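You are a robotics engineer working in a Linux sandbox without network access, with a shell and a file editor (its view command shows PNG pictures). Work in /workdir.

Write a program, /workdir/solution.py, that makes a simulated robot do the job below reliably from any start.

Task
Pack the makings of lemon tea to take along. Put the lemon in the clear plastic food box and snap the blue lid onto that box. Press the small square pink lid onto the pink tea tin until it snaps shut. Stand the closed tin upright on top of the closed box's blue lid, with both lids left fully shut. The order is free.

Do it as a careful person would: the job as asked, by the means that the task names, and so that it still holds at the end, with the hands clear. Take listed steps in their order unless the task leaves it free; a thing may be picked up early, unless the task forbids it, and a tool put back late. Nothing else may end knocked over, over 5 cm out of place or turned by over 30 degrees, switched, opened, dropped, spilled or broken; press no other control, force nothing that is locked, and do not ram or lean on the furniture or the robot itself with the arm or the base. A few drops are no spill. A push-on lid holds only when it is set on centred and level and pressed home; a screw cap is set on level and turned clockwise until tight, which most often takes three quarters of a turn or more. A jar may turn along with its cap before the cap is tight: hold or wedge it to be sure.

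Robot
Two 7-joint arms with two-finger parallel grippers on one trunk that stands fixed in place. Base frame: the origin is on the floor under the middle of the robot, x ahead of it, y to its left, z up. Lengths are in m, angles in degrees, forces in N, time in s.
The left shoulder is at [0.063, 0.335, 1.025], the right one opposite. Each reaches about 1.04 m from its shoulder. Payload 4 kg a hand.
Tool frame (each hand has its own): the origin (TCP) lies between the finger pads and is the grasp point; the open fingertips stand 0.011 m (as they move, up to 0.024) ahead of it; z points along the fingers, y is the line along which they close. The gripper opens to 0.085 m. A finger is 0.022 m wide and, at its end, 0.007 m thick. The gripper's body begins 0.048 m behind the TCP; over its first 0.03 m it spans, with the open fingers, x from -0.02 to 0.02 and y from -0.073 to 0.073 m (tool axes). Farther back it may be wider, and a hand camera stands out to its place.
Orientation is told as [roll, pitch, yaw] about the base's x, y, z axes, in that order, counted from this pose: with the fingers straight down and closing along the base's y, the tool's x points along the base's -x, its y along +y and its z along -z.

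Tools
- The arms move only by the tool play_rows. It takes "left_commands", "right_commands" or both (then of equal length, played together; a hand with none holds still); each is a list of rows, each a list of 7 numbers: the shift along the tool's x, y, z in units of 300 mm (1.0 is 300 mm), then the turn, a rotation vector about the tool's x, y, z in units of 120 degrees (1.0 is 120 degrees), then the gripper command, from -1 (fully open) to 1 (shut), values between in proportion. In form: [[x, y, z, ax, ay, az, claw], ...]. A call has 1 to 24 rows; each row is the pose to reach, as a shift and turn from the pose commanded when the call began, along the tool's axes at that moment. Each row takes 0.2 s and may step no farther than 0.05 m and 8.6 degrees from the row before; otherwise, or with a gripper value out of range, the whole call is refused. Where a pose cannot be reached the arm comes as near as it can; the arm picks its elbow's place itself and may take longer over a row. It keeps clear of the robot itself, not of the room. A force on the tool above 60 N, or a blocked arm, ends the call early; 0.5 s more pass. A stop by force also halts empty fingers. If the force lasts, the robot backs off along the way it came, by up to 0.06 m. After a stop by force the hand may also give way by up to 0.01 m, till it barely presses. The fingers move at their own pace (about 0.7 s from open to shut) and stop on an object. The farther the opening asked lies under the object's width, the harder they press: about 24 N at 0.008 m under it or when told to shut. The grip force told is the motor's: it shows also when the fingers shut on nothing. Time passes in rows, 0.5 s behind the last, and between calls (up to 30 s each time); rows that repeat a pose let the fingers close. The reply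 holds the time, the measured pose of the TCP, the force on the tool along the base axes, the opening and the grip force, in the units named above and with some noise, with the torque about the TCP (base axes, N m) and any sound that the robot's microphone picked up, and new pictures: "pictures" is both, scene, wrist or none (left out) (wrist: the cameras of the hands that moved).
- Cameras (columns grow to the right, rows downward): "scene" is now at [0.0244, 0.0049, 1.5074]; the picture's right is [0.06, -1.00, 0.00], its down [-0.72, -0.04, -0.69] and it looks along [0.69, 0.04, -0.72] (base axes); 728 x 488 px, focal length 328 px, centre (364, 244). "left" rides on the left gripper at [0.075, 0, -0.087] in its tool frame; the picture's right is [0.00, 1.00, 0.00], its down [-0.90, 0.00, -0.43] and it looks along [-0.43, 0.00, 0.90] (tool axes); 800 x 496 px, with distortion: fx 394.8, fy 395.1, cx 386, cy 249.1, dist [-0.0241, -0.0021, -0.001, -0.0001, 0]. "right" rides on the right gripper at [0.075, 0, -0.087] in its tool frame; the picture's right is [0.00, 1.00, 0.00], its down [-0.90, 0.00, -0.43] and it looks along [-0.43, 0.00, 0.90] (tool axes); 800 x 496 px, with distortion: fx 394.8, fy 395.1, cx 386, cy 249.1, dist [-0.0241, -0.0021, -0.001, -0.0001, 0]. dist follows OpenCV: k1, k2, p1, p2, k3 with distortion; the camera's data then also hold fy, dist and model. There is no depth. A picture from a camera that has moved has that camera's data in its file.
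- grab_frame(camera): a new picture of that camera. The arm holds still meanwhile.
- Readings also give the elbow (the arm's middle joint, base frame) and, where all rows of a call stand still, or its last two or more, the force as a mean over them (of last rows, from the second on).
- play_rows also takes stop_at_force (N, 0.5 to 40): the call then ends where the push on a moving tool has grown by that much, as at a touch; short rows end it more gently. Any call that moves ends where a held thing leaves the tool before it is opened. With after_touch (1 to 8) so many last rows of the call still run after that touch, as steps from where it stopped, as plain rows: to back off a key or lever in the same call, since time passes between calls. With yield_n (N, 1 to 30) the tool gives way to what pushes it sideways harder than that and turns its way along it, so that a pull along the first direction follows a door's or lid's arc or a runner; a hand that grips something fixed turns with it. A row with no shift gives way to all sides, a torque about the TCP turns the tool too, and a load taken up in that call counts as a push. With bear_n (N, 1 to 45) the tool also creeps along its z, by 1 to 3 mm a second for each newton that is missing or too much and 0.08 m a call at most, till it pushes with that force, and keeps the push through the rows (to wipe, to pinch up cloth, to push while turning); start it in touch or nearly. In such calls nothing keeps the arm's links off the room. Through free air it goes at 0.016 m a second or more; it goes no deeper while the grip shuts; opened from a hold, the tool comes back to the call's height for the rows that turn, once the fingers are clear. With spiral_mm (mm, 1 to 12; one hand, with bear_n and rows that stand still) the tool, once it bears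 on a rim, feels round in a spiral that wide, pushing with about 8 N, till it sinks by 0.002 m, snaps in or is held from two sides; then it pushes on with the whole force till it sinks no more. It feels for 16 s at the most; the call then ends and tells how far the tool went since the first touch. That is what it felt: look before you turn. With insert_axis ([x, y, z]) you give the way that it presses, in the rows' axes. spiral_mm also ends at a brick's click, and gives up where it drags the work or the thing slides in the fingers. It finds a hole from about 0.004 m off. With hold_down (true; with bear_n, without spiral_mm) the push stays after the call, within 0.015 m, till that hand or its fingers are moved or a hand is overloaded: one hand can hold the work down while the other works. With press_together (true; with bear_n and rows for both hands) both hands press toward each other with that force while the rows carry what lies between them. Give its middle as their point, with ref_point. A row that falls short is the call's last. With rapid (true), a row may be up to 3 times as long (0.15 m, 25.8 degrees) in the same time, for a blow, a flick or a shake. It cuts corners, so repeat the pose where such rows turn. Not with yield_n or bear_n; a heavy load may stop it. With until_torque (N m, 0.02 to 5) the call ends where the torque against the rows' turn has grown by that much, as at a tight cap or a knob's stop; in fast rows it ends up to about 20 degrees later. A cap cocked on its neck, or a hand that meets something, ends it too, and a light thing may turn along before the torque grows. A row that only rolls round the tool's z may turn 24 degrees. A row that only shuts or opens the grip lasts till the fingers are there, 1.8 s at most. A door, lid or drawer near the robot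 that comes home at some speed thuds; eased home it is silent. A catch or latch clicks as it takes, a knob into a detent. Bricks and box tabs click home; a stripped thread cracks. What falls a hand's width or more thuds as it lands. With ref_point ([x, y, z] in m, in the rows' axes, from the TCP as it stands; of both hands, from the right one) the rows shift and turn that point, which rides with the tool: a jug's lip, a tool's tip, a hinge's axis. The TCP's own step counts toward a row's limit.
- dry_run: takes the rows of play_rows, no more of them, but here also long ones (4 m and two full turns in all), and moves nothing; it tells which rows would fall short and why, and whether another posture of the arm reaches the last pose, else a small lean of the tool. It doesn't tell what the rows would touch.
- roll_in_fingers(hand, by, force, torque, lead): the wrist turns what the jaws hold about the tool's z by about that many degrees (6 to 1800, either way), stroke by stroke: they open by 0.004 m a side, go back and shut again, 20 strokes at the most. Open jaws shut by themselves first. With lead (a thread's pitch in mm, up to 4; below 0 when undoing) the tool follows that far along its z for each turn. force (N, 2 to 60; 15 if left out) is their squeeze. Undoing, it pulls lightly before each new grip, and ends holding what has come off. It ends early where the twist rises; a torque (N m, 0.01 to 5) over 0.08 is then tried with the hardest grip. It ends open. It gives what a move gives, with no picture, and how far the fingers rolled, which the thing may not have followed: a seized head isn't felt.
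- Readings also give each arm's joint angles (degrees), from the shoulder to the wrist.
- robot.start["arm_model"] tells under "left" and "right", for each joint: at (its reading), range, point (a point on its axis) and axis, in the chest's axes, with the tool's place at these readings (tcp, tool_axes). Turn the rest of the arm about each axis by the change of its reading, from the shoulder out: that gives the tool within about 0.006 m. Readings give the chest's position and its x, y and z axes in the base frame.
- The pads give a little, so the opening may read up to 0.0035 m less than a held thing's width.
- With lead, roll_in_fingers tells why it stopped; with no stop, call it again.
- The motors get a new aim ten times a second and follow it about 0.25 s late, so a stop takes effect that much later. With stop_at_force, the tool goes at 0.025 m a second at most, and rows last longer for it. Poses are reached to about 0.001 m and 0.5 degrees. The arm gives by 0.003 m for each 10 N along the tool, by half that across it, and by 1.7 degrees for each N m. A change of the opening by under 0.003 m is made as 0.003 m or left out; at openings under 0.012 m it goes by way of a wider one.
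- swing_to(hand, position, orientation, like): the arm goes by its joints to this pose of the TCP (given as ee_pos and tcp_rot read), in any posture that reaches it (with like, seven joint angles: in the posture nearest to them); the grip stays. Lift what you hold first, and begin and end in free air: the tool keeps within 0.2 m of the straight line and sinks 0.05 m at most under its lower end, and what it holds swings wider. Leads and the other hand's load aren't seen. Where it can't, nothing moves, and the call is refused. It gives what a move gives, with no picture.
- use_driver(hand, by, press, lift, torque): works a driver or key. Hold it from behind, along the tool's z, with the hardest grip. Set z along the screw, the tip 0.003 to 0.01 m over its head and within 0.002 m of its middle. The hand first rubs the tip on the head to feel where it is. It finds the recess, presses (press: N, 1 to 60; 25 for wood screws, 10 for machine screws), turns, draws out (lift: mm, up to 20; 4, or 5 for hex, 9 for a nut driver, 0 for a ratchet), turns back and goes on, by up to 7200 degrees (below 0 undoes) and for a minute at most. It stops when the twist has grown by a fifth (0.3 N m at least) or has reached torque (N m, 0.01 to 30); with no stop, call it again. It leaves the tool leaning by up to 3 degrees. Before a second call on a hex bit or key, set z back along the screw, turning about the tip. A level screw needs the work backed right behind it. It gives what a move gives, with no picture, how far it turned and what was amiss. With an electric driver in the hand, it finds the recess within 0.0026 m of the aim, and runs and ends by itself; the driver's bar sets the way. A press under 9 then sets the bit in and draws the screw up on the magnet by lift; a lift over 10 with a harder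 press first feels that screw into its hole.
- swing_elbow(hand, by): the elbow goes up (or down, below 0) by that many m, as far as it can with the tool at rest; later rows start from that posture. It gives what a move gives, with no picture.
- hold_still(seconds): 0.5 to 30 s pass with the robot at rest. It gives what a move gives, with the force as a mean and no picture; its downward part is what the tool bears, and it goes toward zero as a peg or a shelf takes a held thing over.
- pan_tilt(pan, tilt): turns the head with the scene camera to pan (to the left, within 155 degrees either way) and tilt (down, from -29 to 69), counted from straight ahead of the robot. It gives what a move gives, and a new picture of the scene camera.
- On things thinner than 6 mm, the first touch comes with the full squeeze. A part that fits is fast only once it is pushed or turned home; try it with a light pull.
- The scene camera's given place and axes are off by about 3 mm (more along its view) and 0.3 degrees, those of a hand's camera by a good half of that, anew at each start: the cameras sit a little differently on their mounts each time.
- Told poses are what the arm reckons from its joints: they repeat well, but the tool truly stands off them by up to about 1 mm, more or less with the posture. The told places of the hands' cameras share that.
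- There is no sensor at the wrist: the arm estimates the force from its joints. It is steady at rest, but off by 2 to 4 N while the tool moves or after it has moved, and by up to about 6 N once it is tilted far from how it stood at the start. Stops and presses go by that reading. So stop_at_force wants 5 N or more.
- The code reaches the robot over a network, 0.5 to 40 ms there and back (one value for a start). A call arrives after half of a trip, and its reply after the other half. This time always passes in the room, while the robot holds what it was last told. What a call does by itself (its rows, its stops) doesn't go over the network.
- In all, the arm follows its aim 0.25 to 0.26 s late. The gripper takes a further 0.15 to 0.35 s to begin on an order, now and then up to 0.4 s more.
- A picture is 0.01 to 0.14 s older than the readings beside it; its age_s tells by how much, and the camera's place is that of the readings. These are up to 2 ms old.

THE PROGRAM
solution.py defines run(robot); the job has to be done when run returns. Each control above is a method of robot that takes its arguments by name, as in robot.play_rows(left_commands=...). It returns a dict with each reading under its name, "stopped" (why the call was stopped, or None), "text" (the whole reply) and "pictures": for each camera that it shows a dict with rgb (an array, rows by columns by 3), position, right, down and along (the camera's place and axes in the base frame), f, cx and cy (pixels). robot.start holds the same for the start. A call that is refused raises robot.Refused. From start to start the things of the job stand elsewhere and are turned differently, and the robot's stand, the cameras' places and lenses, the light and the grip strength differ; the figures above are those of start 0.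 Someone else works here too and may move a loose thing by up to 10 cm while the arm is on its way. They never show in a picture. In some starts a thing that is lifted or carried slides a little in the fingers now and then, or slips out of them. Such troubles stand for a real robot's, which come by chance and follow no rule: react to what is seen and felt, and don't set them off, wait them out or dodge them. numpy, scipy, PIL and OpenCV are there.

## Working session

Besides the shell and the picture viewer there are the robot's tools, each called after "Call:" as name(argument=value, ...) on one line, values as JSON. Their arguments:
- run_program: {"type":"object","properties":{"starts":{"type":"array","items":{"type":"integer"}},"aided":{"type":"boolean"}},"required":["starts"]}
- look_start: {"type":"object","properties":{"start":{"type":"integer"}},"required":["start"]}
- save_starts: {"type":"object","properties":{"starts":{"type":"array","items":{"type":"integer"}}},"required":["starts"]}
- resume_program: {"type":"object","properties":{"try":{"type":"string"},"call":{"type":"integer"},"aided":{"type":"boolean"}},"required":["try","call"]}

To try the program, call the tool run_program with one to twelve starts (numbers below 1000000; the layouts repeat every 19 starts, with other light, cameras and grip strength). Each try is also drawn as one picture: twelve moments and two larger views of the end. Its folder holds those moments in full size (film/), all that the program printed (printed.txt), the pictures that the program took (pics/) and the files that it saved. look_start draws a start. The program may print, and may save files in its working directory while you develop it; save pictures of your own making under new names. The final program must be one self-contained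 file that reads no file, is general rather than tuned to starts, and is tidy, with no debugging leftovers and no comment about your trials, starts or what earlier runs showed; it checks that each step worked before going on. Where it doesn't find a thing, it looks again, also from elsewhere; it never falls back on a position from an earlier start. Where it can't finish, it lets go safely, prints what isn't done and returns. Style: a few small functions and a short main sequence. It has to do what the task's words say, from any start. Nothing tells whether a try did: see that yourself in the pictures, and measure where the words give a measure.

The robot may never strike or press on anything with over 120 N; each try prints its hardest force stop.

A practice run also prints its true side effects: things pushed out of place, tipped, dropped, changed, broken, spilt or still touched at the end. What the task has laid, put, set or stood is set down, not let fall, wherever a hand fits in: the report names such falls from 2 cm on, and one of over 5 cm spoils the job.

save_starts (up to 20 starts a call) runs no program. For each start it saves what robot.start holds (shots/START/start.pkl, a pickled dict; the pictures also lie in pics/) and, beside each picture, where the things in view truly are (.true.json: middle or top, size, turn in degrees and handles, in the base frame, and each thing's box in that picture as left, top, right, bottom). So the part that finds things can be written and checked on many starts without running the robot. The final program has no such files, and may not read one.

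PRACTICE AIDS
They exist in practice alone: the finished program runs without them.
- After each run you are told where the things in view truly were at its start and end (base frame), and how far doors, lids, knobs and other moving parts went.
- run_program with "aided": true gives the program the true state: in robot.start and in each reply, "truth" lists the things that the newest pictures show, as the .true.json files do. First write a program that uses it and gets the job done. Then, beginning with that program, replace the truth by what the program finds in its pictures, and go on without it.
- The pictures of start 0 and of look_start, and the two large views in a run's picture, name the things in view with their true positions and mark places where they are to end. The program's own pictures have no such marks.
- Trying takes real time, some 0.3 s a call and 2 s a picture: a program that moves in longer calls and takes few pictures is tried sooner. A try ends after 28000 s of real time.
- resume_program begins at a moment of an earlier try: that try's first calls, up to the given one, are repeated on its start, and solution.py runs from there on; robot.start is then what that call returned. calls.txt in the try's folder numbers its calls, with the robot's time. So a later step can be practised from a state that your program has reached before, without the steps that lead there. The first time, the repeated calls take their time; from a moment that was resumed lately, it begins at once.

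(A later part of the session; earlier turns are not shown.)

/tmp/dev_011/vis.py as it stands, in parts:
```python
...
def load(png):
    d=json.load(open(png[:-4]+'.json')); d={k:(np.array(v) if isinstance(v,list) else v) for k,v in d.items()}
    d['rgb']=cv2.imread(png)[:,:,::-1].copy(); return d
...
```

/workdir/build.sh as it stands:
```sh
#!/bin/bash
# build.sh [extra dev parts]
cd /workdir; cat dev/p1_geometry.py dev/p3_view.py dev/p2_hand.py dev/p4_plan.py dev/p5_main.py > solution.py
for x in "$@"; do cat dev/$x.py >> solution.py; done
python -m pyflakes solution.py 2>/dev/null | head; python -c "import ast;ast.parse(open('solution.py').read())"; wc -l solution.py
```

```bash
cd /workdir && for s in 208 209; do grep -E " n[0-9]+ " runs/025_start$s/log.txt | sed 's/ F \[.*J/ J/' | awk 'NR<=9 || (NR>=26 && NR<=34)'; echo; done; python - <<'EOF'
import pickle,glob
import numpy as np
for f in sorted(glob.glob('/workdir/shots/*/start.pkl')):
    d=pickle.load(open(f,'rb')); print(f.split('/')[3],np.round(d['left_ee_pos'],2),np.round(d['left_joint angles']).astype(int),np.round(d['right_ee_pos'],2),np.round(d['right_joint angles']).astype(int))
EOF
```

```text
  1 t3.0 l n12 [0.4997, 0.3349, 1.1004] [0.0, 0.2, 90.2] J [134, -32, 102, 77, 32, 94, 64]
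  2 t5.9 r n12 [0.4995, -0.3355, 1.0998] [-0.1, 0.1, -90.3] J [-7, 18, -9, 75, 3, 87, 88]
  3 t9.7 r n16 [0.5996, -0.08, 1.15] [0.2, 30.2, 180.0] J [44, 20, 17, 71, 10, 64, -32]
  5 t14.0 l n16 [0.5996, 0.3198, 1.1504] [-0.1, 30.2, 179.9] J [134, -14, 122, 86, 19, 57, -14]
  7 t23.2 r n17 [0.5, -0.5501, 1.0499] [-0.2, 20.1, 180.0] J [-7, 15, 34, 94, -24, 60, 49]
  8 t26.9 l n11 [0.7204, 0.2073, 0.962] [-0.1, 12.0, 169.1] J [164, -63, 99, 57, 68, 87, -29]
  10 t29.4 l n6 [0.6451, 0.3069, 0.9302] [0.0, 11.8, 177.0] J [144, -60, 97, 83, 67, 79, -42]
  12 t31.8 l n6 [0.7008, 0.3013, 0.816] [0.1, 15.0, 179.7] J [149, -70, 106, 81, 79, 68, -48]
  14 t34.7 l n9 [0.7011, 0.3007, 0.7766] [0.1, 15.0, -179.8] J [149, -73, 108, 82, 82, 65, -51]
  35 t70.2 l n4 [0.7802, 0.1953, 0.9331] [0.1, 15.2, 168.9] J [170, -68, 103, 45, 71, 83, -23]
  36 t73.5 l n13 [0.5997, 0.3195, 1.1497] [0.1, 30.1, -179.9] J [128, -43, 74, 86, 64, 83, -46]
  38 t78.2 r n17 [0.6002, -0.0794, 1.1501] [0.1, 29.9, 179.8] J [43, 20, 16, 70, 10, 64, -32]
  40 t87.2 r n17 [0.5002, -0.5499, 1.0493] [-0.1, 20.1, 179.9] J [-8, 15, 33, 94, -24, 59, 49]
  41 t89.7 l n9 [0.6047, 0.4355, 0.9293] [0.0, 12.0, -169.5] J [127, -61, 92, 90, 70, 81, -48]
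  43 t93.6 l n13 [0.6599, 0.4448, 0.8491] [-0.2, 8.0, -99.0] J [144, -65, 113, 69, 66, 82, -108]
  45 t97.1 l n12 [0.6588, 0.4443, 0.7942] [-0.2, 8.0, -100.2] J [144, -69, 115, 73, 69, 77, -110]
  46 t99.4 l n1 [0.6589, 0.4442, 0.7949] [-0.2, 8.0, -100.2] J [144, -69, 115, 73, 69, 77, -110]
  47 t104.2 l n24 [0.6588, 0.0563, 0.8827] [0.0, 8.0, 130.1] J [175, -73, 94, 61, 74, 87, -6]

  1 t3.0 l n12 [0.4998, 0.3352, 1.0996] [0.2, -0.1, 90.2] J [137, -28, 113, 77, 25, 91, 69]
  2 t6.1 r n12 [0.4997, -0.3354, 1.1] [-0.2, 0.3, -90.2] J [8, 17, 13, 76, -4, 87, 94]
  3 t9.8 l n16 [0.5998, 0.32, 1.1504] [0.2, 30.0, -179.9] J [141, -12, 133, 85, 13, 57, -9]
  5 t14.3 r n16 [0.5996, -0.0794, 1.15] [0.1, 29.8, -179.8] J [55, 22, 35, 71, 0, 64, -25]
  7 t24.9 r n17 [0.4996, -0.55, 1.0499] [0.1, 20.2, -179.9] J [3, 16, 48, 95, -29, 61, 54]
  8 t27.3 l n9 [0.6117, 0.2509, 0.9626] [-0.1, 12.0, 171.5] J [160, -34, 138, 86, 28, 58, -19]
  10 t29.7 l n6 [0.6978, 0.3503, 0.9304] [0.0, 11.9, -178.9] J [157, -46, 142, 70, 31, 62, -17]
  12 t32.1 l n6 [0.7525, 0.3512, 0.8157] [0.1, 8.0, 179.9] J [162, -63, 142, 55, 38, 64, -15]
  14 t35.2 l n10 [0.7513, 0.3504, 0.7748] [0.2, 7.9, 179.9] J [162, -66, 142, 57, 39, 60, -16]
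  35 t70.2 l n17 [0.6682, 0.2434, 0.9005] [0.0, -0.1, 171.3] J [167, -55, 132, 60, 38, 79, -19]
  36 t71.6 l n4 [0.6675, 0.2423, 0.9314] [0.0, 0.0, 171.3] J [167, -54, 131, 57, 38, 83, -18]
  37 t74.6 l n11 [0.6001, 0.3196, 1.1497] [-0.2, 30.2, 179.8] J [125, -22, 102, 86, 34, 62, -26]
  39 t79.3 r n17 [0.5988, -0.0789, 1.1496] [0.0, 30.2, 180.0] J [53, 21, 31, 72, 2, 63, -27]
  41 t88.5 r n17 [0.4996, -0.5504, 1.0503] [0.1, 20.3, 179.9] J [2, 16, 47, 95, -29, 61, 54]
  42 t91.7 l n12 [0.7242, 0.5141, 0.9298] [-0.1, 12.1, -164.8] J [142, -58, 123, 55, 50, 74, -22]
  44 t94.5 l n7 [0.7765, 0.531, 0.8484] [12.1, 7.9, -139.0] J [145, -70, 126, 42, 45, 70, -36]
  46 t98.2 l n12 [0.7777, 0.5329, 0.7944] [12.1, 7.9, -140.6] J [144, -74, 126, 44, 47, 66, -36]
  47 t99.5 l n1 [0.7776, 0.5329, 0.7949] [12.1, 7.9, -140.6] J [144, -74, 126, 44, 47, 66, -36]

0 [0.49 0.39 1.07] [  32   24   63   83  -21   86 -151] [ 0.45 -0.09  1.04] [ 11  24 -30  81  12  79 138]
1 [0.35 0.7  1.02] [ -59   24   -9   82    4   75 -131] [ 0.45 -0.11  1.06] [ 12  21 -26  80   9  82 142]
10 [0.3  0.58 1.08] [ -50    5   -4   94    0   81 -134] [ 0.44 -0.14  1.05] [ -4  20 -42  86  14  78 140]
11 [0.27 0.6  1.09] [ -28    4   27   95   -2   81 -125] [ 0.45 -0.11  1.09] [ 12  20 -26  75   9  87 143]
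12 [0.5  0.22 1.04] [ -4  22 -27  82  10  78 157] [ 0.5  -0.2   1.05] [-14  29 -50  78  22  83 146]
13 [0.51 0.18 1.03] [-10  32 -48  78  23  80 142] [ 0.42 -0.19  1.09] [-15  15 -48  86  12  84 147]
14 [0.29 0.59 1.11] [ -51    5   -2   89    0   86 -132] [ 0.43 -0.16  1.1 ] [ -7  18 -45  80  13  86 143]
15 [0.3  0.58 1.06] [ -48    6   -3   98    0   77 -134] [ 0.51 -0.19  1.03] [-11  29 -46  80  21  80 145]
16 [0.42 0.19 1.1 ] [ -4  12 -32  84   6  86 152] [ 0.47 -0.27  1.07] [-37  34 -79  84  33  89 140]
17 [0.29 0.59 1.11] [ -53    4   -5   90    0   86 -132] [ 0.43 -0.16  1.11] [ -7  18 -46  78  13  89 143]
18 [0.5  0.22 1.05] [-12  24 -39  80  15  81 153] [ 0.43 -0.15  1.09] [ -4  18 -40  81  12  85 144]
19 [0.52 0.35 1.05] [  36   30   66   81  -28   86 -152] [ 0.53 -0.12  1.02] [  7  33 -32  70  17  81 143]
2 [0.41 0.65 1.05] [ -30   23   22   77   -8   81 -129] [ 0.49 -0.24  1.07] [-28  30 -66  80  27  87 144]
3 [0.29 0.59 1.05] [ -54    6   -5   99    1   75 -131] [ 0.43 -0.15  1.05] [ -1  19 -37  86  11  78 143]
4 [0.41 0.2  1.08] [ -6  12 -32  90   6  80 153] [ 0.5  -0.21  1.04] [-16  29 -52  80  23  82 145]
5 [0.29 0.59 1.08] [ -41    5    7   95   -1   80 -131] [ 0.43 -0.16  1.06] [ -6  19 -44  86  13  80 142]
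6 [0.29 0.59 1.09] [ -51    5   -2   93    0   82 -131] [ 0.44 -0.14  1.07] [  0  19 -37  83  12  81 142]
7 [0.4  0.66 1.04] [ -32   23   19   79   -8   79 -129] [ 0.42 -0.19  1.09] [-24  18 -62  86  16  85 143]
8 [0.29 0.59 1.11] [ -46    4    3   91    0   85 -132] [ 0.44 -0.15  1.05] [ -4  20 -42  86  14  79 141]
9 [0.5  0.2  1.01] [-17  34 -57  84  28  78 139] [ 0.49 -0.23  1.04] [-26  32 -65  84  29  82 141]
```

```bash
cd /workdir && cat > dev/x_swing.py <<'EOF'


def run(robot):
    r=robot.start
    J=lambda r,s:np.round(r[s+'_joint angles']).astype(int).tolist()
    for s,y in (('left',0.32),('right',-0.2)):
        print(s,'start',r[s+'_ee_pos'],J(r,s),end=' ')
        try:
            q=robot.swing_to(hand=s,position=[0.6,y,1.15],orientation=[0,30,180],like=[0,15,0,85,0,50,0])
            print('->',q['time_s'],q[s+'_ee_pos'],q[s+'_tcp_rot'],J(q,s),q['stopped'],[l for l in q['text'].split('\n') if not l.startswith(('left_','right_','left j','right j','chest','head p','time'))])
        except robot.Refused as e: print('REFUSED',e)
EOF
./build.sh x_swing
```

```text
922 solution.py
```

Call:
run_program(starts=[208,209,0], aided=true)

```text
start 208: the program ran to its end; ended at 16 s after 2 calls; force stops 0; side effects: none; picture: runs/026_start208/film.png
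truly, at the start (base frame, m): lemon middle [0.66, 0.448, 0.788], turned -97.0 degrees; food box top [0.658, 0.021, 0.764], turned 4.0 degrees; food box middle [0.658, 0.021, 0.791], turned 4.0 degrees; tea tin middle [0.774, 0.194, 0.816], turned -136.0 degrees; lid middle [0.72, -0.3, 0.768], turned -90.0 degrees; lid middle [0.7, 0.3, 0.769], turned -90.0 degrees
truly, at the end (base frame, m): lemon middle [0.66, 0.448, 0.788], turned -97.0 degrees; food box top [0.658, 0.021, 0.764], turned 4.0 degrees; food box middle [0.658, 0.021, 0.791], turned 4.0 degrees; tea tin middle [0.774, 0.194, 0.816], turned -136.0 degrees; lid middle [0.72, -0.3, 0.768], turned -90.0 degrees; lid middle [0.7, 0.3, 0.769], turned -90.0 degrees
left start [0.4624, 0.2857, 1.014] [134, -49, 81, 96, 48, 92, 125] -> 7.1 [0.6, 0.3206, 1.1505] [0.1, 30.0, -180.0] [2, 10, 1, 84, 0, 56, -1] None []
right start [0.4416, -0.1259, 1.0952] [7, 19, -31, 77, 10, 86, 143] -> 16.0 [0.6003, -0.2002, 1.1496] [0.1, 30.0, 179.9] [21, 13, 3, 80, 10, 59, -21] None []

start 209: the program ran to its end; ended at 16 s after 2 calls; force stops 0; side effects: none; picture: runs/026_start209/film.png
truly, at the start (base frame, m): lemon middle [0.775, 0.527, 0.788], turned 41.0 degrees; food box top [0.739, 0.035, 0.764], turned 136.0 degrees; food box middle [0.739, 0.035, 0.791], turned 136.0 degrees; tea tin middle [0.665, 0.242, 0.816], turned 57.0 degrees; lid middle [0.77, -0.25, 0.768], turned -90.0 degrees
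truly, at the end (base frame, m): lemon middle [0.775, 0.527, 0.788], turned 41.0 degrees; food box top [0.739, 0.035, 0.764], turned 136.0 degrees; food box middle [0.739, 0.035, 0.791], turned 136.0 degrees; tea tin middle [0.665, 0.242, 0.816], turned 57.0 degrees; lid middle [0.77, -0.25, 0.768], turned -90.0 degrees; lid middle [0.75, 0.35, 0.769], turned -90.0 degrees
left start [0.4518, 0.3025, 1.1099] [129, -36, 84, 84, 36, 98, 139] -> 7.8 [0.5998, 0.3202, 1.1498] [-0.3, 29.9, 179.8] [2, 10, 0, 84, 1, 56, -2] None []
right start [0.3731, -0.0512, 1.0442] [33, 16, -11, 88, 3, 76, 135] -> 16.4 [0.5997, -0.2002, 1.1497] [0.1, 30.1, -179.8] [22, 12, 4, 81, 9, 58, -20] None []

start 0: the program ran to its end; ended at 17 s after 2 calls; force stops 0; side effects: none; picture: runs/026_start0/film.png
truly, at the start (base frame, m): lemon middle [0.775, 0.527, 0.788], turned 41.0 degrees; food box top [0.739, 0.035, 0.764], turned 136.0 degrees; food box middle [0.739, 0.035, 0.791], turned 136.0 degrees; tea tin middle [0.665, 0.242, 0.816], turned 57.0 degrees; lid middle [0.77, -0.25, 0.768], turned -90.0 degrees; lid middle [0.75, 0.35, 0.769], turned -90.0 degrees
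truly, at the end (base frame, m): lemon middle [0.775, 0.527, 0.788], turned 41.0 degrees; food box top [0.739, 0.035, 0.764], turned 136.0 degrees; food box middle [0.739, 0.035, 0.791], turned 136.0 degrees; tea tin middle [0.665, 0.242, 0.816], turned 57.0 degrees; lid middle [0.77, -0.25, 0.768], turned -90.0 degrees; lid middle [0.75, 0.35, 0.769], turned -90.0 degrees
left start [0.4904, 0.3904, 1.0729] [32, 24, 63, 83, -21, 86, -151] -> 8.2 [0.5998, 0.3198, 1.1502] [0.1, 29.7, -179.8] [4, 10, 3, 84, 0, 57, -1] None []
right start [0.4509, -0.0908, 1.0401] [11, 24, -30, 81, 12, 79, 138] -> 16.9 [0.6, -0.1996, 1.1502] [0.0, 29.8, 179.9] [22, 13, 4, 80, 9, 59, -21] None []
```

```bash
cd /workdir && ls dev && cat build.sh && wc -l dev/p*.py && cat dev/p2_hand.py dev/x_swing.py
```

```text
a1.py
aimerr.py
base.py
data.py
dims.py
e1.py
e2.py
e3.py
e4.py
ed.py
ends.sh
lib.py
lib2.py
movers.py
movers2.py
old
p1_geometry.py
p2_hand.py
p3_view.py
p4_plan.py
p5_main.py
press.py
spy.py
stats.py
t_find.py
vis.py
x_fault.py
x_grip.py
x_press.py
x_swing.py
#!/bin/bash
# build.sh [extra dev parts]
cd /workdir; cat dev/p1_geometry.py dev/p3_view.py dev/p2_hand.py dev/p4_plan.py dev/p5_main.py > solution.py
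for x in "$@"; do cat dev/$x.py >> solution.py; done
python -m pyflakes solution.py 2>/dev/null | head; python -c "import ast;ast.parse(open('solution.py').read())"; wc -l solution.py
  131 dev/p1_geometry.py
  189 dev/p2_hand.py
  205 dev/p3_view.py
  124 dev/p4_plan.py
  262 dev/p5_main.py
   13 dev/press.py
  924 total
# ---------------------------------------------------------------- the hands

# How far a held thing may shift and turn at the fingertips; y is the line along which they close.
SLIDE = {BLUE: (0.003, 0.0004, 0.0007, 2, 2, 0.7), PINK: (0.003, 0.0005, 0.003, 0.2, 1.3, 0.3),
         SHUT_TIN: (0.003, 0.0005, 0.003, 0.2, 1.3, 0.3)}
SAG = 0.1                               # how far it may sink unseen, as a share of its length


def gripper_balls(opening):
    """Balls (x, y, z, radius in the tool's frame) that fill out fingers, body, wrist and camera."""
    half, tip = opening / 2, fingertip(opening)
    balls = [(0, 0, z, 0.046) for z in (-0.11, -0.14, -0.18, -0.22, -0.26)]
    balls += [(0.08, 0, -0.097, 0.032), (0, 0, -0.07, 0.024)]
    for side in (-1, 1):
        balls += [(x, side * (half + 0.004), tip - 0.005, 0.006) for x in (-0.007, 0.007)]
        balls += [(0, side * (half + 0.002), tip - 0.022, 0.013), (0, side * (half + 0.007), tip - 0.04, 0.016),
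                  (0, side * (half + 0.012), tip - 0.062, 0.02), (0, side * 0.045, -0.08, 0.026),
                  (0.06, side * 0.03, -0.17, 0.03)]
    return np.array(balls)


def gaps(tools, balls, obstacles):
    """How near the balls come to each obstacle at any of these tool poses."""
    centres = np.array([apply(tool, balls[:, :3]) for tool in tools])
    return [(distance_to(thing, pose, centres) - balls[:, 3]).min() for thing, pose in obstacles.items()]


class Hand:
    """One arm with its gripper and camera. Both share the things' known poses and the snaps heard."""

    def __init__(self, robot, side, poses, snaps):
        self.robot, self.side, self.poses, self.snaps = robot, side, poses, snaps
        self.reply, self.shoulder = robot.start, SHOULDER[side]
        self.aim, self.asked = self.pose, OPEN
        self.lens = View(robot.start["pictures"][side])
        self.mount = inv(self.pose) @ self.lens.pose
        self.fingers = Sighting(np.eye(4), 0.7, 1)
        self.load = self.load_pose = self.load_width = None

    @property
    def pose(self):
        pose = shift(*self.reply[self.side + "_ee_pos"])
        pose[:3, :3] = Rotation.from_euler("xyz", self.reply[self.side + "_tcp_rot"], degrees=True).as_matrix()
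        return pose @ turn(y=180)

    @property
    def opening(self):
        return self.reply[self.side + "_opening"]

    @property
    def force(self):
        return np.array(self.reply[self.side + "_contact_force"])

    def bearing(self, pose):
        x, y = pose[:2, 3] - self.shoulder[:2]
        return np.degrees(np.arctan2(y, x))

    def strain(self, pose):
        """How awkward a tool pose is for this arm; infinite where it cannot be taken."""
        arm = apply(pose, (0, 0, -WRIST)) - self.shoulder
        span, twist = np.linalg.norm(arm), abs(yaw_of(pose) - self.bearing(pose))
        if span > REACH or twist > 135 or arm @ pose[:3, 2] < -0.55 * span:
            return np.inf
        return (twist / 120) ** 2 + (tilt_of(pose) / 35) ** 2 + (max(span - 0.67, 0) / 0.05) ** 2

    def drawn_in(self, pose):
        """The pose, pulled level toward the shoulder as far as the arm's length demands."""
        arm = apply(pose, (0, 0, -WRIST)) - self.shoulder
        share = np.sqrt(REACH ** 2 - arm[2] ** 2 - 1e-6) / np.linalg.norm(arm[:2])
        return shift(*arm[:2] * min(share - 1, 0)) @ pose

    def obstacles(self, *but):
        return {thing: pose for thing, pose in self.poses.items() if thing not in (self.load, *but)}

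    def is_clear(self, tools):
        """Whether gripper and load, even if it sags, keep off all things at these tool poses."""
        balls = gripper_balls(max(self.opening, self.asked))
        if self.load:
            balls = np.vstack([balls, np.pad(apply(self.load_pose, hull(self.load)), ((0, 0), (0, 1)))])
            tools = [shift(z=-SAG * self.load.length) @ tool for tool in tools]
        return min(gaps(tools, balls, self.obstacles()), default=1) > (0.014 if self.load else 0.03)

    def path(self, goals, step):
        poses = [self.aim]
        for goal in goals:
            start = poses[-1]
            angle = np.linalg.norm(rotvec(inv(start) @ goal))
            count = int(max(apart(start, goal) / step, angle / min(8.0, 600 * step))) + 1
            poses += [blend(start, goal, (k + 1) / count) for k in range(count)]
        return poses[1:]

    def call(self, control, **arguments):
        try:
            reply = getattr(self.robot, control)(**arguments)
        except self.robot.Refused as refusal:
            raise Setback(f"the robot refused: {refusal}") from refusal
        self.snaps += [line for line in reply["text"].splitlines() if "heard" in line and "snap" in line]
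        return reply

    def play(self, poses, **options):
        steps = [inv(self.aim) @ pose for pose in poses]
        rows = [np.r_[s[:3, 3] / 0.3, rotvec(s) / 120, 1 - 2 * self.asked / OPEN].tolist() for s in steps]
        self.reply = self.call("play_rows", **{self.side + "_commands": rows}, **options)
        if not self.reply["stopped"]:
            self.aim = poses[-1]
        elif "stop_at_force" in options:
            self.aim = min(self.path(poses, 0.0005), key=partial(mismatch, self.pose))
        else:
            self.aim = self.pose

    def move(self, *goals, step=0.045, feel=None):
        """Go through the poses. With feel (N), stop at a touch and return whether there was one."""
        poses = self.path(goals, step)
        for first in range(0, len(poses), 24):
            self.play(poses[first:first + 24], **({"stop_at_force": feel} if feel else {}))
            error = mismatch(self.aim, self.pose)
            self.aim = blend(self.aim, self.pose, 1.0 if error > 0.004 else 0.15)
            if self.load and self.opening < max(self.load_width - 0.003, self.asked + 0.001):
                lost, self.load = self.load, None
                raise Setback(f"the {lost.name} slipped out of the fingers")
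            if self.reply["stopped"] and feel:
                return True
            if self.reply["stopped"] or error > 0.015:
                raise Setback(f"the {self.side} arm did not get where it was sent")
        return False

    def grip(self, opening):
        self.asked = opening
        self.play([self.aim])

    def crossing(self, goal, height):
        """Poses from above the hand to above the goal, turning the way round that the wrist allows."""
        start, end = (at_height(pose, max(pose[2, 3], height)) for pose in (self.aim, goal))
        swing = yaw_of(end) - yaw_of(start)
        count = int(max(apart(start, end) / 0.04, np.hypot(swing, tilt_of(start) - tilt_of(end)) / 7.5)) + 2
        return [self.drawn_in(spun(blend(start, spun(end, -swing), share), swing * share))
                for share in np.linspace(0, 1, count)]

    def travel(self, goal):
        """Go up, across and down to a pose, no higher than it takes to clear all things."""
        for height in max(self.aim[2, 3], goal[2, 3]) + np.arange(0, 0.25, 0.01):
            way = self.crossing(goal, height)
            if self.is_clear(way):
                break
        self.move(*way, goal)

    def blind_spots(self, with_load=True):
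        """Where in its picture the hand's camera sees only the fingers or what they hold."""
        half, tip = self.opening / 2, fingertip(self.opening)
        pad = 0.012, ((0, 0), (0.009, 0), (0.013, 0.013), (0.014, 0.04), (0, 0.04))
        link = 0.014, ((0, 0.04), (0.014, 0.04), (0.033, 0.049), (0.046, 0.075), (0, 0.075))
        parts = [[(x, side * (half + y), tip - z) for x in (-depth, depth) for y, z in profile]
                 for side in (-1, 1) for depth, profile in (pad, link)]
        if self.load and with_load:
            parts.append(apply(self.load_pose, hull(self.load)))
        mask = np.zeros(self.lens.blind.shape, np.uint8)
        for part in parts:
            pixels = self.lens.pixels(apply(self.fingers.pose @ inv(self.mount), part))
            cv2.fillConvexPoly(mask, cv2.convexHull(pixels.astype(np.int32)), 1)
        return cv2.dilate(mask, np.ones((9, 9), np.uint8)) > 0

    def measure_load(self, view, tool):
        """Find how the load now lies in the fingers; the blue lid, held by its edge, may sag."""
        pinch = inv(self.load_pose) @ shift(z=fingertip(self.opening) - 0.003)
        pivot = shift(*pinch[:3, 3]) @ turn(z=yaw_of(pinch))
        guesses = [tool @ self.load_pose @ pivot @ turn(x=sag) @ inv(pivot)
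                   for sag in ((0, -6, 6) if self.load is BLUE else (0,))]
        fits = [fit(LOOKS[self.load], [view], guess, SLIDE[self.load], (30, 16, 8, 5, 3, 3), pivot)
                for guess in guesses]
        held = best([each._replace(support=2 * each.support - each.seen) for each in fits], 0.1)
        if held.support > 0:
            self.load_pose = inv(tool) @ held.pose

    def look(self):
        """Take a picture at rest. Open fingers in it tell how the camera really sits; a load is measured anew."""
        time.sleep(0.5)
        view = View(self.call("grab_frame", camera=self.side)["pictures"][self.side])
        tool = view.pose @ inv(self.mount)
        if self.asked == OPEN and self.fingers.support < 0.98:
            fingers = fit(FINGERS, [view], tool, (0.003, 0.003, 0.003, 0.05, 0.05, 0.2), (20, 12, 6, 3, 3), self.mount)
            self.fingers = best([self.fingers, fingers._replace(pose=inv(view.pose) @ fingers.pose @ self.mount)])
        view.pose = view.pose @ inv(self.fingers.pose)
        if self.load in SLIDE:
            view.blind = self.blind_spots(with_load=False)
            self.measure_load(view, tool)
        view.blind = self.blind_spots()
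        return view




def run(robot):
    r=robot.start
    J=lambda r,s:np.round(r[s+'_joint angles']).astype(int).tolist()
    for s,y in (('left',0.32),('right',-0.2)):
        print(s,'start',r[s+'_ee_pos'],J(r,s),end=' ')
        try:
            q=robot.swing_to(hand=s,position=[0.6,y,1.15],orientation=[0,30,180],like=[0,15,0,85,0,50,0])
            print('->',q['time_s'],q[s+'_ee_pos'],q[s+'_tcp_rot'],J(q,s),q['stopped'],[l for l in q['text'].split('\n') if not l.startswith(('left_','right_','left j','right j','chest','head p','time'))])
        except robot.Refused as e: print('REFUSED',e)
```

```bash
cd /workdir && cat dev/p4_plan.py dev/p5_main.py
```

```text
# ---------------------------------------------------------------- the steps and the poses for them

PITCHES = (-10, 0, 8, 15, 20, 25, 30, 35, 40, 45, 52)


def tips_at(point, attitude, opening):
    """The tool pose whose fingers' lowest edge lies at the point."""
    edge = -0.011 * np.clip(attitude[2, 0] / 0.08, -1, 1)
    return shift(*point) @ attitude @ shift(x=-edge, z=-fingertip(opening))


def ridge_grips():
    """Pinches of the blue lid's raised edge, as (cost, tool pose in the thing's frame)."""
    for heading, side, pitch in product((0, 90, 180, 270), (-1, 1), PITCHES):
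        across = (BLUE.length if heading % 180 else BLUE.width) / 2 - RIDGE / 2
        grip = tips_at((0, side * across, PANEL[BLUE] - 0.001), pointing(0, pitch), RIDGE)
        yield (1.5 if heading % 180 else 0) + (pitch / 30) ** 2, turn(z=heading) @ grip


def square_grips(height):
    """Grips across the pink lid with the fingertips at that height."""
    for heading, pitch in product((0, 90, 180, 270), PITCHES):
        behind = -0.010 * np.sign(pitch) * max(1 - abs(pitch) / 40, 0)
        yield 0, turn(z=heading) @ tips_at((behind, 0, height), pointing(0, pitch), PINK.width)


def lemon_grips():
    for heading, pitch, roll in product((0, 180), PITCHES, (-24, -12, 0, 12, 24)):
        yield (roll / 20) ** 2, shift(z=LEMON.height / 2) @ turn(x=roll) @ pointing(heading, pitch) @ shift(z=-0.006)


# A thing goes to its seat: that high over the base's foot, at any multiple of the angle, within the slack (along,
# across, up). The fingers come wide, are asked to be tight and stop at the width. A lid and its base become the result.
Step = namedtuple("Step", "thing base height angle slack grips wide tight width result")
SHUT_THE_TIN = Step(PINK, TIN, 0.099, 90, (0.01, 0.01, 0.003),
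                    list(square_grips(0.0015)), OPEN, 0, PINK.width, SHUT_TIN)
PACK_THE_LEMON = Step(LEMON, BOX, 0.004, 15, (0.07, 0.04, 0.01),
                      list(lemon_grips()), OPEN, 0.0505, LEMON.width, None)
SHUT_THE_BOX = Step(BLUE, BOX, 0.054, 180, (0.01, 0.01, 0.003),
                    list(ridge_grips()), 0.035, 0, RIDGE, SHUT_BOX)
STACK_THE_TIN = Step(SHUT_TIN, SHUT_BOX, 0.066, 15, (0.03, 0.015, 0.006),
                     list(square_grips(0.09)), OPEN, 0, PINK.width, None)


def loosened(opening):
    return min(opening + 0.016, OPEN)


def seats(step, poses):
    return [poses[step.base] @ shift(z=step.height) @ turn(z=angle) for angle in range(0, 360, step.angle)]


def is_seated(step, pose, poses):
    offset = (inv(seats(step, poses)[0]) @ pose)[:3, 3]
    return all(np.abs(offset) < step.slack) and np.radians(tilt_of(pose)) * step.thing.length < 0.007


def cheapest(options, failure):
    """The choice with the least finite cost among (cost, choice) pairs."""
    cost, choice = min(options, key=lambda option: option[0], default=(np.inf, None))
    if not np.isfinite(cost):
        raise Setback(failure)
    return choice


def effort(hand, pose, grip, opening, obstacles):
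    """The cost of a grip on a thing at that pose, coming from above; it grows steeply near the obstacles."""
    cost = hand.strain(pose @ grip) + hand.strain(at_height(pose, max(TABLE + 0.14, pose[2, 3] + 0.03)) @ grip)
    if np.isfinite(cost):
        for gap in gaps([pose @ grip], gripper_balls(opening), obstacles):
            cost += (max(0.02 - gap, 0) / 0.008) ** 3
    return cost


def seat_options(hand, step, grip):
    obstacles = hand.obstacles(step.thing, step.result and step.base)
    return [(effort(hand, seat, grip, loosened(step.width), obstacles), seat) for seat in seats(step, hand.poses)]


def choose_seat(hand, step):
    return cheapest(seat_options(hand, step, inv(hand.load_pose)), f"the {step.base.name} is out of reach")


def choose_grip(hands, step):
    """The hand and grip that serve best both for taking the thing and for setting it down."""
    options = []
    for hand, (cost, grip) in product(hands, step.grips):
        cost += effort(hand, hand.poses[step.thing], grip, step.wide, hand.obstacles(step.thing))
        if np.isfinite(cost):
            options.append((cost + min(option[0] for option in seat_options(hand, step, grip)), (hand, grip)))
    return cheapest(options, f"the {step.thing.name} is out of reach")


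def share_in_view(hand, thing, tools):
    """How much of a thing's top edge the hand's camera would see from each tool pose."""
    rim = apply(hand.poses[thing], ring(thing.length + 0.01, thing.width + 0.01, thing.corner, thing.height, 24)[0])
    points = np.array([apply(inv(tool @ hand.mount), rim) for tool in tools])
    return in_sight(hand.blind_spots(), hand.lens.pixels(points)).mean(axis=1)


def overhead(hand, thing, aside):
    """A tool pose from which the empty hand's camera looks down on a thing."""
    top, tools, costs = apply(hand.poses[thing], (0, 0, thing.height)), [], []
    for pitch, height in product((12, 18, 24, 30, 36, 42), (0.19, 0.23, 0.27)):
        tool = pointing(hand.bearing(hand.poses[thing]), pitch)
        tool = shift(*top + (0, aside, height) - apply(tool, hand.mount[:3, 3])) @ tool
        tool = at_height(tool, max(tool[2, 3], TABLE + 0.17))
        tools.append(hand.drawn_in(tool))
        costs.append(20 * apart(tool, tools[-1]) + 3 * height + 0.3 * hand.strain(tools[-1])
                     + (0 if hand.is_clear(tools[-1:]) else np.inf))
    return cheapest(zip(costs - 6 * share_in_view(hand, thing, tools), tools), f"there is no view of the {thing.name}")


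def lookout(hand, base, goal):
    """A tool pose on the way to the goal from which the camera sees the base past the load."""
    offsets = np.arange(-0.15, 0.16, 0.03)
    tools = [shift(x, y, z) @ goal for x, y, z in product(offsets, offsets, (0, 0.03, 0.06))]
    tools = [tool for tool in tools if np.isfinite(hand.strain(tool)) and hand.is_clear([tool])] + [goal]
    nearest = min(hand.poses[base][0, 3], hand.poses[hand.load][0, 3])
    costs = [5 * (apart(hand.aim, tool) + apart(tool, goal)) + 15 * tool[2, 3]
             + 30 * max(nearest - (tool @ hand.load_pose)[0, 3], 0) for tool in tools]
    return tools[np.argmin(costs - 6 * np.minimum(share_in_view(hand, base, tools), 0.75))]


# ---------------------------------------------------------------- finding things

WORK_AREA = (0.55, -0.65), (1.05, 0.8)
# Where the left and the right hand go to look over the table: x, their y, pitch.
OUTLOOKS = [(0.60, (0.32, -0.08), 30), (0.72, (0.15, -0.25), 40), (0.58, (0.60, -0.45), 22)]


def park(hand):
    rest = shift(0.5, np.copysign(0.55, hand.shoulder[1]), 1.05) @ pointing(0, 20)
    if apart(hand.aim, rest) > 0.01:
        hand.travel(rest)


def face_outward(hand):
    """Turn the wrist a quarter of the way toward having the camera on the hand's far side."""
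    model = hand.robot.start["arm_model"][hand.side]
    way = np.sign(model["at"][6] * model["axis"][6][2])
    hand.move(shift(0.5, hand.shoulder[1], 1.1) @ pointing(90 * way))


def loose_things(poses):
    tin = [SHUT_TIN] if SHUT_TIN in poses else [TIN, PINK]
    return tin + ([SHUT_BOX] if SHUT_BOX in poses else [BOX, BLUE, LEMON])


def is_covered(thing, poses):
    """Whether a lid now lies over the place where the thing was last seen."""
    lid = {TIN: PINK, BOX: BLUE, LEMON: BLUE}.get(thing)
    return (thing in poses and lid in poses and poses[lid][2, 3] > TABLE + 0.01
            and np.linalg.norm((poses[lid] - poses[thing])[:2, 3]) < (lid.length + thing.width) / 2)


def survey(hands):
    """Look over the table with both hands, from further places as long as something is missing."""
    poses = hands[0].poses
    missing = loose_things(poses)
    for x, ys, pitch in OUTLOOKS:
        views = []
        for hand, y in sorted(zip(hands, ys), key=lambda pair: pair[0].aim[2, 3]):
            hand.asked = OPEN
            hand.travel(shift(x, y, 1.15) @ pointing(0, pitch))
            views.append(hand.look())
        found = {thing: locate(thing, views, poses.get(thing, np.eye(4)), WORK_AREA) for thing in missing}
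        poses.update({thing: found[thing].pose for thing in missing if found[thing].support > 0.5})
        missing = [thing for thing in missing if found[thing].support <= 0.5 and not is_covered(thing, poses)]
        if not missing:
            break
    return missing


def track(hand, thing, view):
    """Update a thing's pose from a view of the place where it was; false if it isn't about there."""
    old = hand.poses[thing]
    sighting = fit(LOOKS[thing], [view], old, spans=(16, 10, 7, 7))
    if sighting.support < 0.85 * sighting.seen:
        sighting = best([sighting, locate(thing, [view], old)], max(0.1, 0.4 - sighting.support))
    if sighting.support > max(0.5 * sighting.seen, 0.2):
        hand.poses[thing] = sighting.pose
        return True
    return False


def inspect(hand, thing):
    """Measure a thing from overhead, and also from beside if it was moved, lies askew or is hard to make out."""
    views, hand.asked = [], OPEN
    for aside in (0, 0.06, -0.06):
        old = hand.poses[thing]
        hand.travel(overhead(hand, thing, aside))
        views.append(hand.look())
        pose, support, _ = locate(thing, views[-2:], old, enough=0.9)
        if support < 0.4:
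            break
        hand.poses[thing] = pose
        if support > 0.6 and apart(old, pose) < 0.03 and (aside or tilt_of(pose) < 1):
            return
    raise Setback(f"the {thing.name} is not where it was")


# ---------------------------------------------------------------- handling things

FULL_PRESS = 48                         # N
OVERTRAVEL = 0.018                      # the yielding arm has to aim past a surface to feel it


def pick_up(hand, step):
    thing, planned = step.thing, hand.poses[step.thing]
    _, grip = choose_grip([hand], step)
    hand.snaps.clear()
    hand.asked = step.wide
    hand.travel(planned @ shift(z=0.055 if thing is LEMON else 0.04) @ grip)
    if not track(hand, thing, hand.look()) or mismatch(planned, hand.poses[thing]) > 0.012:
        raise Setback(f"the {thing.name} has moved")
    goal = hand.poses[thing] @ grip
    hand.move(hand.poses[thing] @ inv(planned) @ hand.aim, goal, step=0.005, feel=7)
    if apart(hand.pose, goal) < 0.006:
        hand.grip(step.tight)
        if max(step.width - 0.005, step.tight + 0.0012) < hand.opening < step.width + 0.005:
            x, _, z = (inv(hand.pose) @ goal)[:3, 3]
            hand.load, hand.load_pose, hand.load_width = thing, shift(x, 0, z) @ inv(grip), hand.opening
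            return
        hand.grip(step.wide)
    raise Setback(f"the fingers missed the {thing.name}")


def carry(hand, step):
    """Bring the load over its base, looking at both afresh on the way; gives the seat to put it on."""
    def above(seat):
        return at_height(seat, TABLE + step.base.height + 0.017 + SAG * step.thing.length) @ inv(hand.load_pose)

    goal, old = above(choose_seat(hand, step)), hand.poses[step.base]
    hand.travel(lookout(hand, step.base, goal))
    if not track(hand, step.base, hand.look()) and share_in_view(hand, step.base, [hand.aim])[0] > 0.45:
        raise Setback(f"the {step.base.name} is not where it was")
    if mismatch(old, hand.poses[step.base]) < 0.003:
        hand.poses[step.base] = blend(old, hand.poses[step.base], 0.5)
    seat = choose_seat(hand, step)
    if mismatch(hand.aim, above(seat)) > 0.01:
        hand.travel(above(seat))
    return seat


def release(hand):
    hand.poses[hand.load], hand.load = hand.pose @ hand.load_pose, None
    hand.grip(loosened(hand.opening))
    hand.move(shift(z=0.03) @ hand.aim, step=0.015)


def set_down(hand, place, depth=0.0):
    """Lower the load until it is felt to rest on its place or at most that deep below it, and let go."""
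    tool = place @ inv(hand.load_pose)
    hand.move(shift(z=0.022) @ tool, step=0.015)
    if not hand.move(shift(z=-depth - OVERTRAVEL) @ tool, step=0.003, feel=6):
        raise Setback(f"there is nothing under the {hand.load.name}")
    release(hand)


def put_back(hand):
    """Return a load to where it was taken from."""
    if hand.load:
        place = hand.poses[hand.load]
        hand.travel(shift(z=0.03) @ place @ inv(hand.load_pose))
        set_down(hand, place, place[2, 3] - TABLE)


def hook_on(hand, step, seat):
    """Hook one corner of the tilted lid over the rim, draw it up against the rim, then level and lower it."""
    toward_shoulder = apply(inv(seat), hand.shoulder)[:2]
    gripped_at = inv(hand.load_pose)[:2, 3]
    sx, sy = np.sign(np.where(np.abs(gripped_at) > 0.04, gripped_at, toward_shoulder))
    corner = shift(sx * step.base.length / 2, sy * step.base.width / 2)
    tilt = corner @ turn(*np.degrees((-sy * 0.009 / step.base.width, sx * 0.009 / step.base.length))) @ inv(corner)
    rim = step.base.height - step.height

    def tool(outward, z, attitude=np.eye(4)):
        return seat @ shift(sx * outward, sy * outward, z) @ attitude @ inv(hand.load_pose)

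    hand.move(tool(0.004, rim + 0.012, tilt), step=0.006)
    hand.look()
    hand.move(tool(0.004, rim + 0.007, tilt), tool(0.004, rim - 0.006, tilt), tool(-0.002, rim - 0.006, tilt),
              tool(-0.002, rim - 0.006), step=0.002, feel=10)
    hand.move(tool(-0.001, rim - 0.007), tool(-0.001, -0.007), step=0.002, feel=6)
    hand.look()


def put_on(hand, step):
    for _ in range(3):
        hook_on(hand, step, carry(hand, step))
        if is_seated(step, hand.pose @ hand.load_pose, hand.poses):
            return release(hand)
    raise Setback(f"the {step.thing.name} does not go onto the {step.base.name}")


def bear_down(hand):
    """From a touch, push straight down, harder and harder, and hold a little past a snap or at the full force."""
    touch, idle = hand.aim, hand.force
    for _ in range(6):
        harder = shift(*0.0006 * (hand.force - idle)[:2], -0.004) @ hand.aim
        hand.play([blend(hand.aim, harder, 0.5), harder])
        if hand.snaps:
            break
    # The arm yields like a spring and counts as blocked if a call ends much deeper, so this call comes back too.
    peak = 1.3 if hand.snaps else FULL_PRESS / max((hand.force - idle)[2], FULL_PRESS / 3)
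    shares = np.r_[np.linspace(1, peak, 6), [peak] * 6, np.linspace(peak, 0, 5)]
    hand.play([blend(touch, hand.aim, share) for share in shares])


def press_shut(hand, step):
    """Press on the middle of the seated lid with shut fingers; tells whether it snapped."""
    lid, poses = step.thing, hand.poses
    middle = shift(*apply(poses[lid], (0, 0, PANEL[lid])))
    tools = [tips_at((0, 0, 0), pointing(hand.bearing(middle) + twist, pitch), 0)
             for twist, pitch in product((-60, -30, 0, 30, 60), PITCHES)]
    tool = middle @ cheapest([(effort(hand, middle, tool, 0, hand.obstacles(lid, step.base, LEMON)), tool)
                              for tool in tools], f"the {lid.name} is out of reach")
    hand.grip(0)
    hand.travel(shift(z=0.015) @ tool)
    if hand.move(shift(z=-OVERTRAVEL) @ tool, step=0.002, feel=6) and apart(hand.pose, tool) < 0.0035:
        bear_down(hand)
    hand.move(shift(z=0.03) @ tool, step=0.01)
    if not hand.snaps:
        return False
    hand.snaps.clear()
    poses[step.result] = at_height(poses[lid], TABLE)
    for thing in set(poses) - set(loose_things(poses)):
        del poses[thing]
    return True


# ---------------------------------------------------------------- the job

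def finish(hand, step):
    """Whether the thing is seen on its seat and, if it is a lid, snaps shut under a press."""
    inspect(hand, step.thing)
    return is_seated(step, hand.poses[step.thing], hand.poses) and (not step.result or press_shut(hand, step))


def attempt(hands, step):
    """Take stock, bring the step's thing to its seat, see that it sits there, and press a lid shut."""
    for hand in hands:
        put_back(hand)
    for thing in survey(hands):
        if thing in (step.thing, step.base):
            raise Setback(f"the {thing.name} is nowhere to be seen")
    hand, _ = choose_grip(hands, step)
    park(hands[1 - hands.index(hand)])
    if step.result and not is_covered(step.base, hand.poses):
        inspect(hand, step.base)
    if not finish(hand, step):
        pick_up(hand, step)
        if step.result:
            put_on(hand, step)
        else:
            set_down(hand, carry(hand, step))
        if not finish(hand, step):
            raise Setback(f"the {step.thing.name} is not home")


def achieve(action, *arguments, tries=7):
    """Carry an action out, starting anew after each setback; tells whether it was done."""
    for _ in range(tries):
        try:
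            action(*arguments)
            return True
        except Setback as setback:
            print("Setback:", setback)
    return False


def run(robot):
    poses, snaps = {}, []
    hands = [Hand(robot, side, poses, snaps) for side in SHOULDER]
    for hand in hands:
        achieve(face_outward, hand, tries=2)
    tin_shut = achieve(attempt, hands, SHUT_THE_TIN)
    packed = achieve(attempt, hands, PACK_THE_LEMON)
    box_shut = packed and achieve(attempt, hands, SHUT_THE_BOX)
    stacked = tin_shut and box_shut and achieve(attempt, hands, STACK_THE_TIN)
    for hand, action in product(hands, (put_back, park)):
        achieve(action, hand, tries=2)
    for done, text in ((tin_shut, "the tin is shut"), (packed, "the lemon is in the box"),
                       (box_shut, "the box is shut"), (stacked, "the tin stands on the box")):
        print("Done:" if done else "Not done:", text)
```

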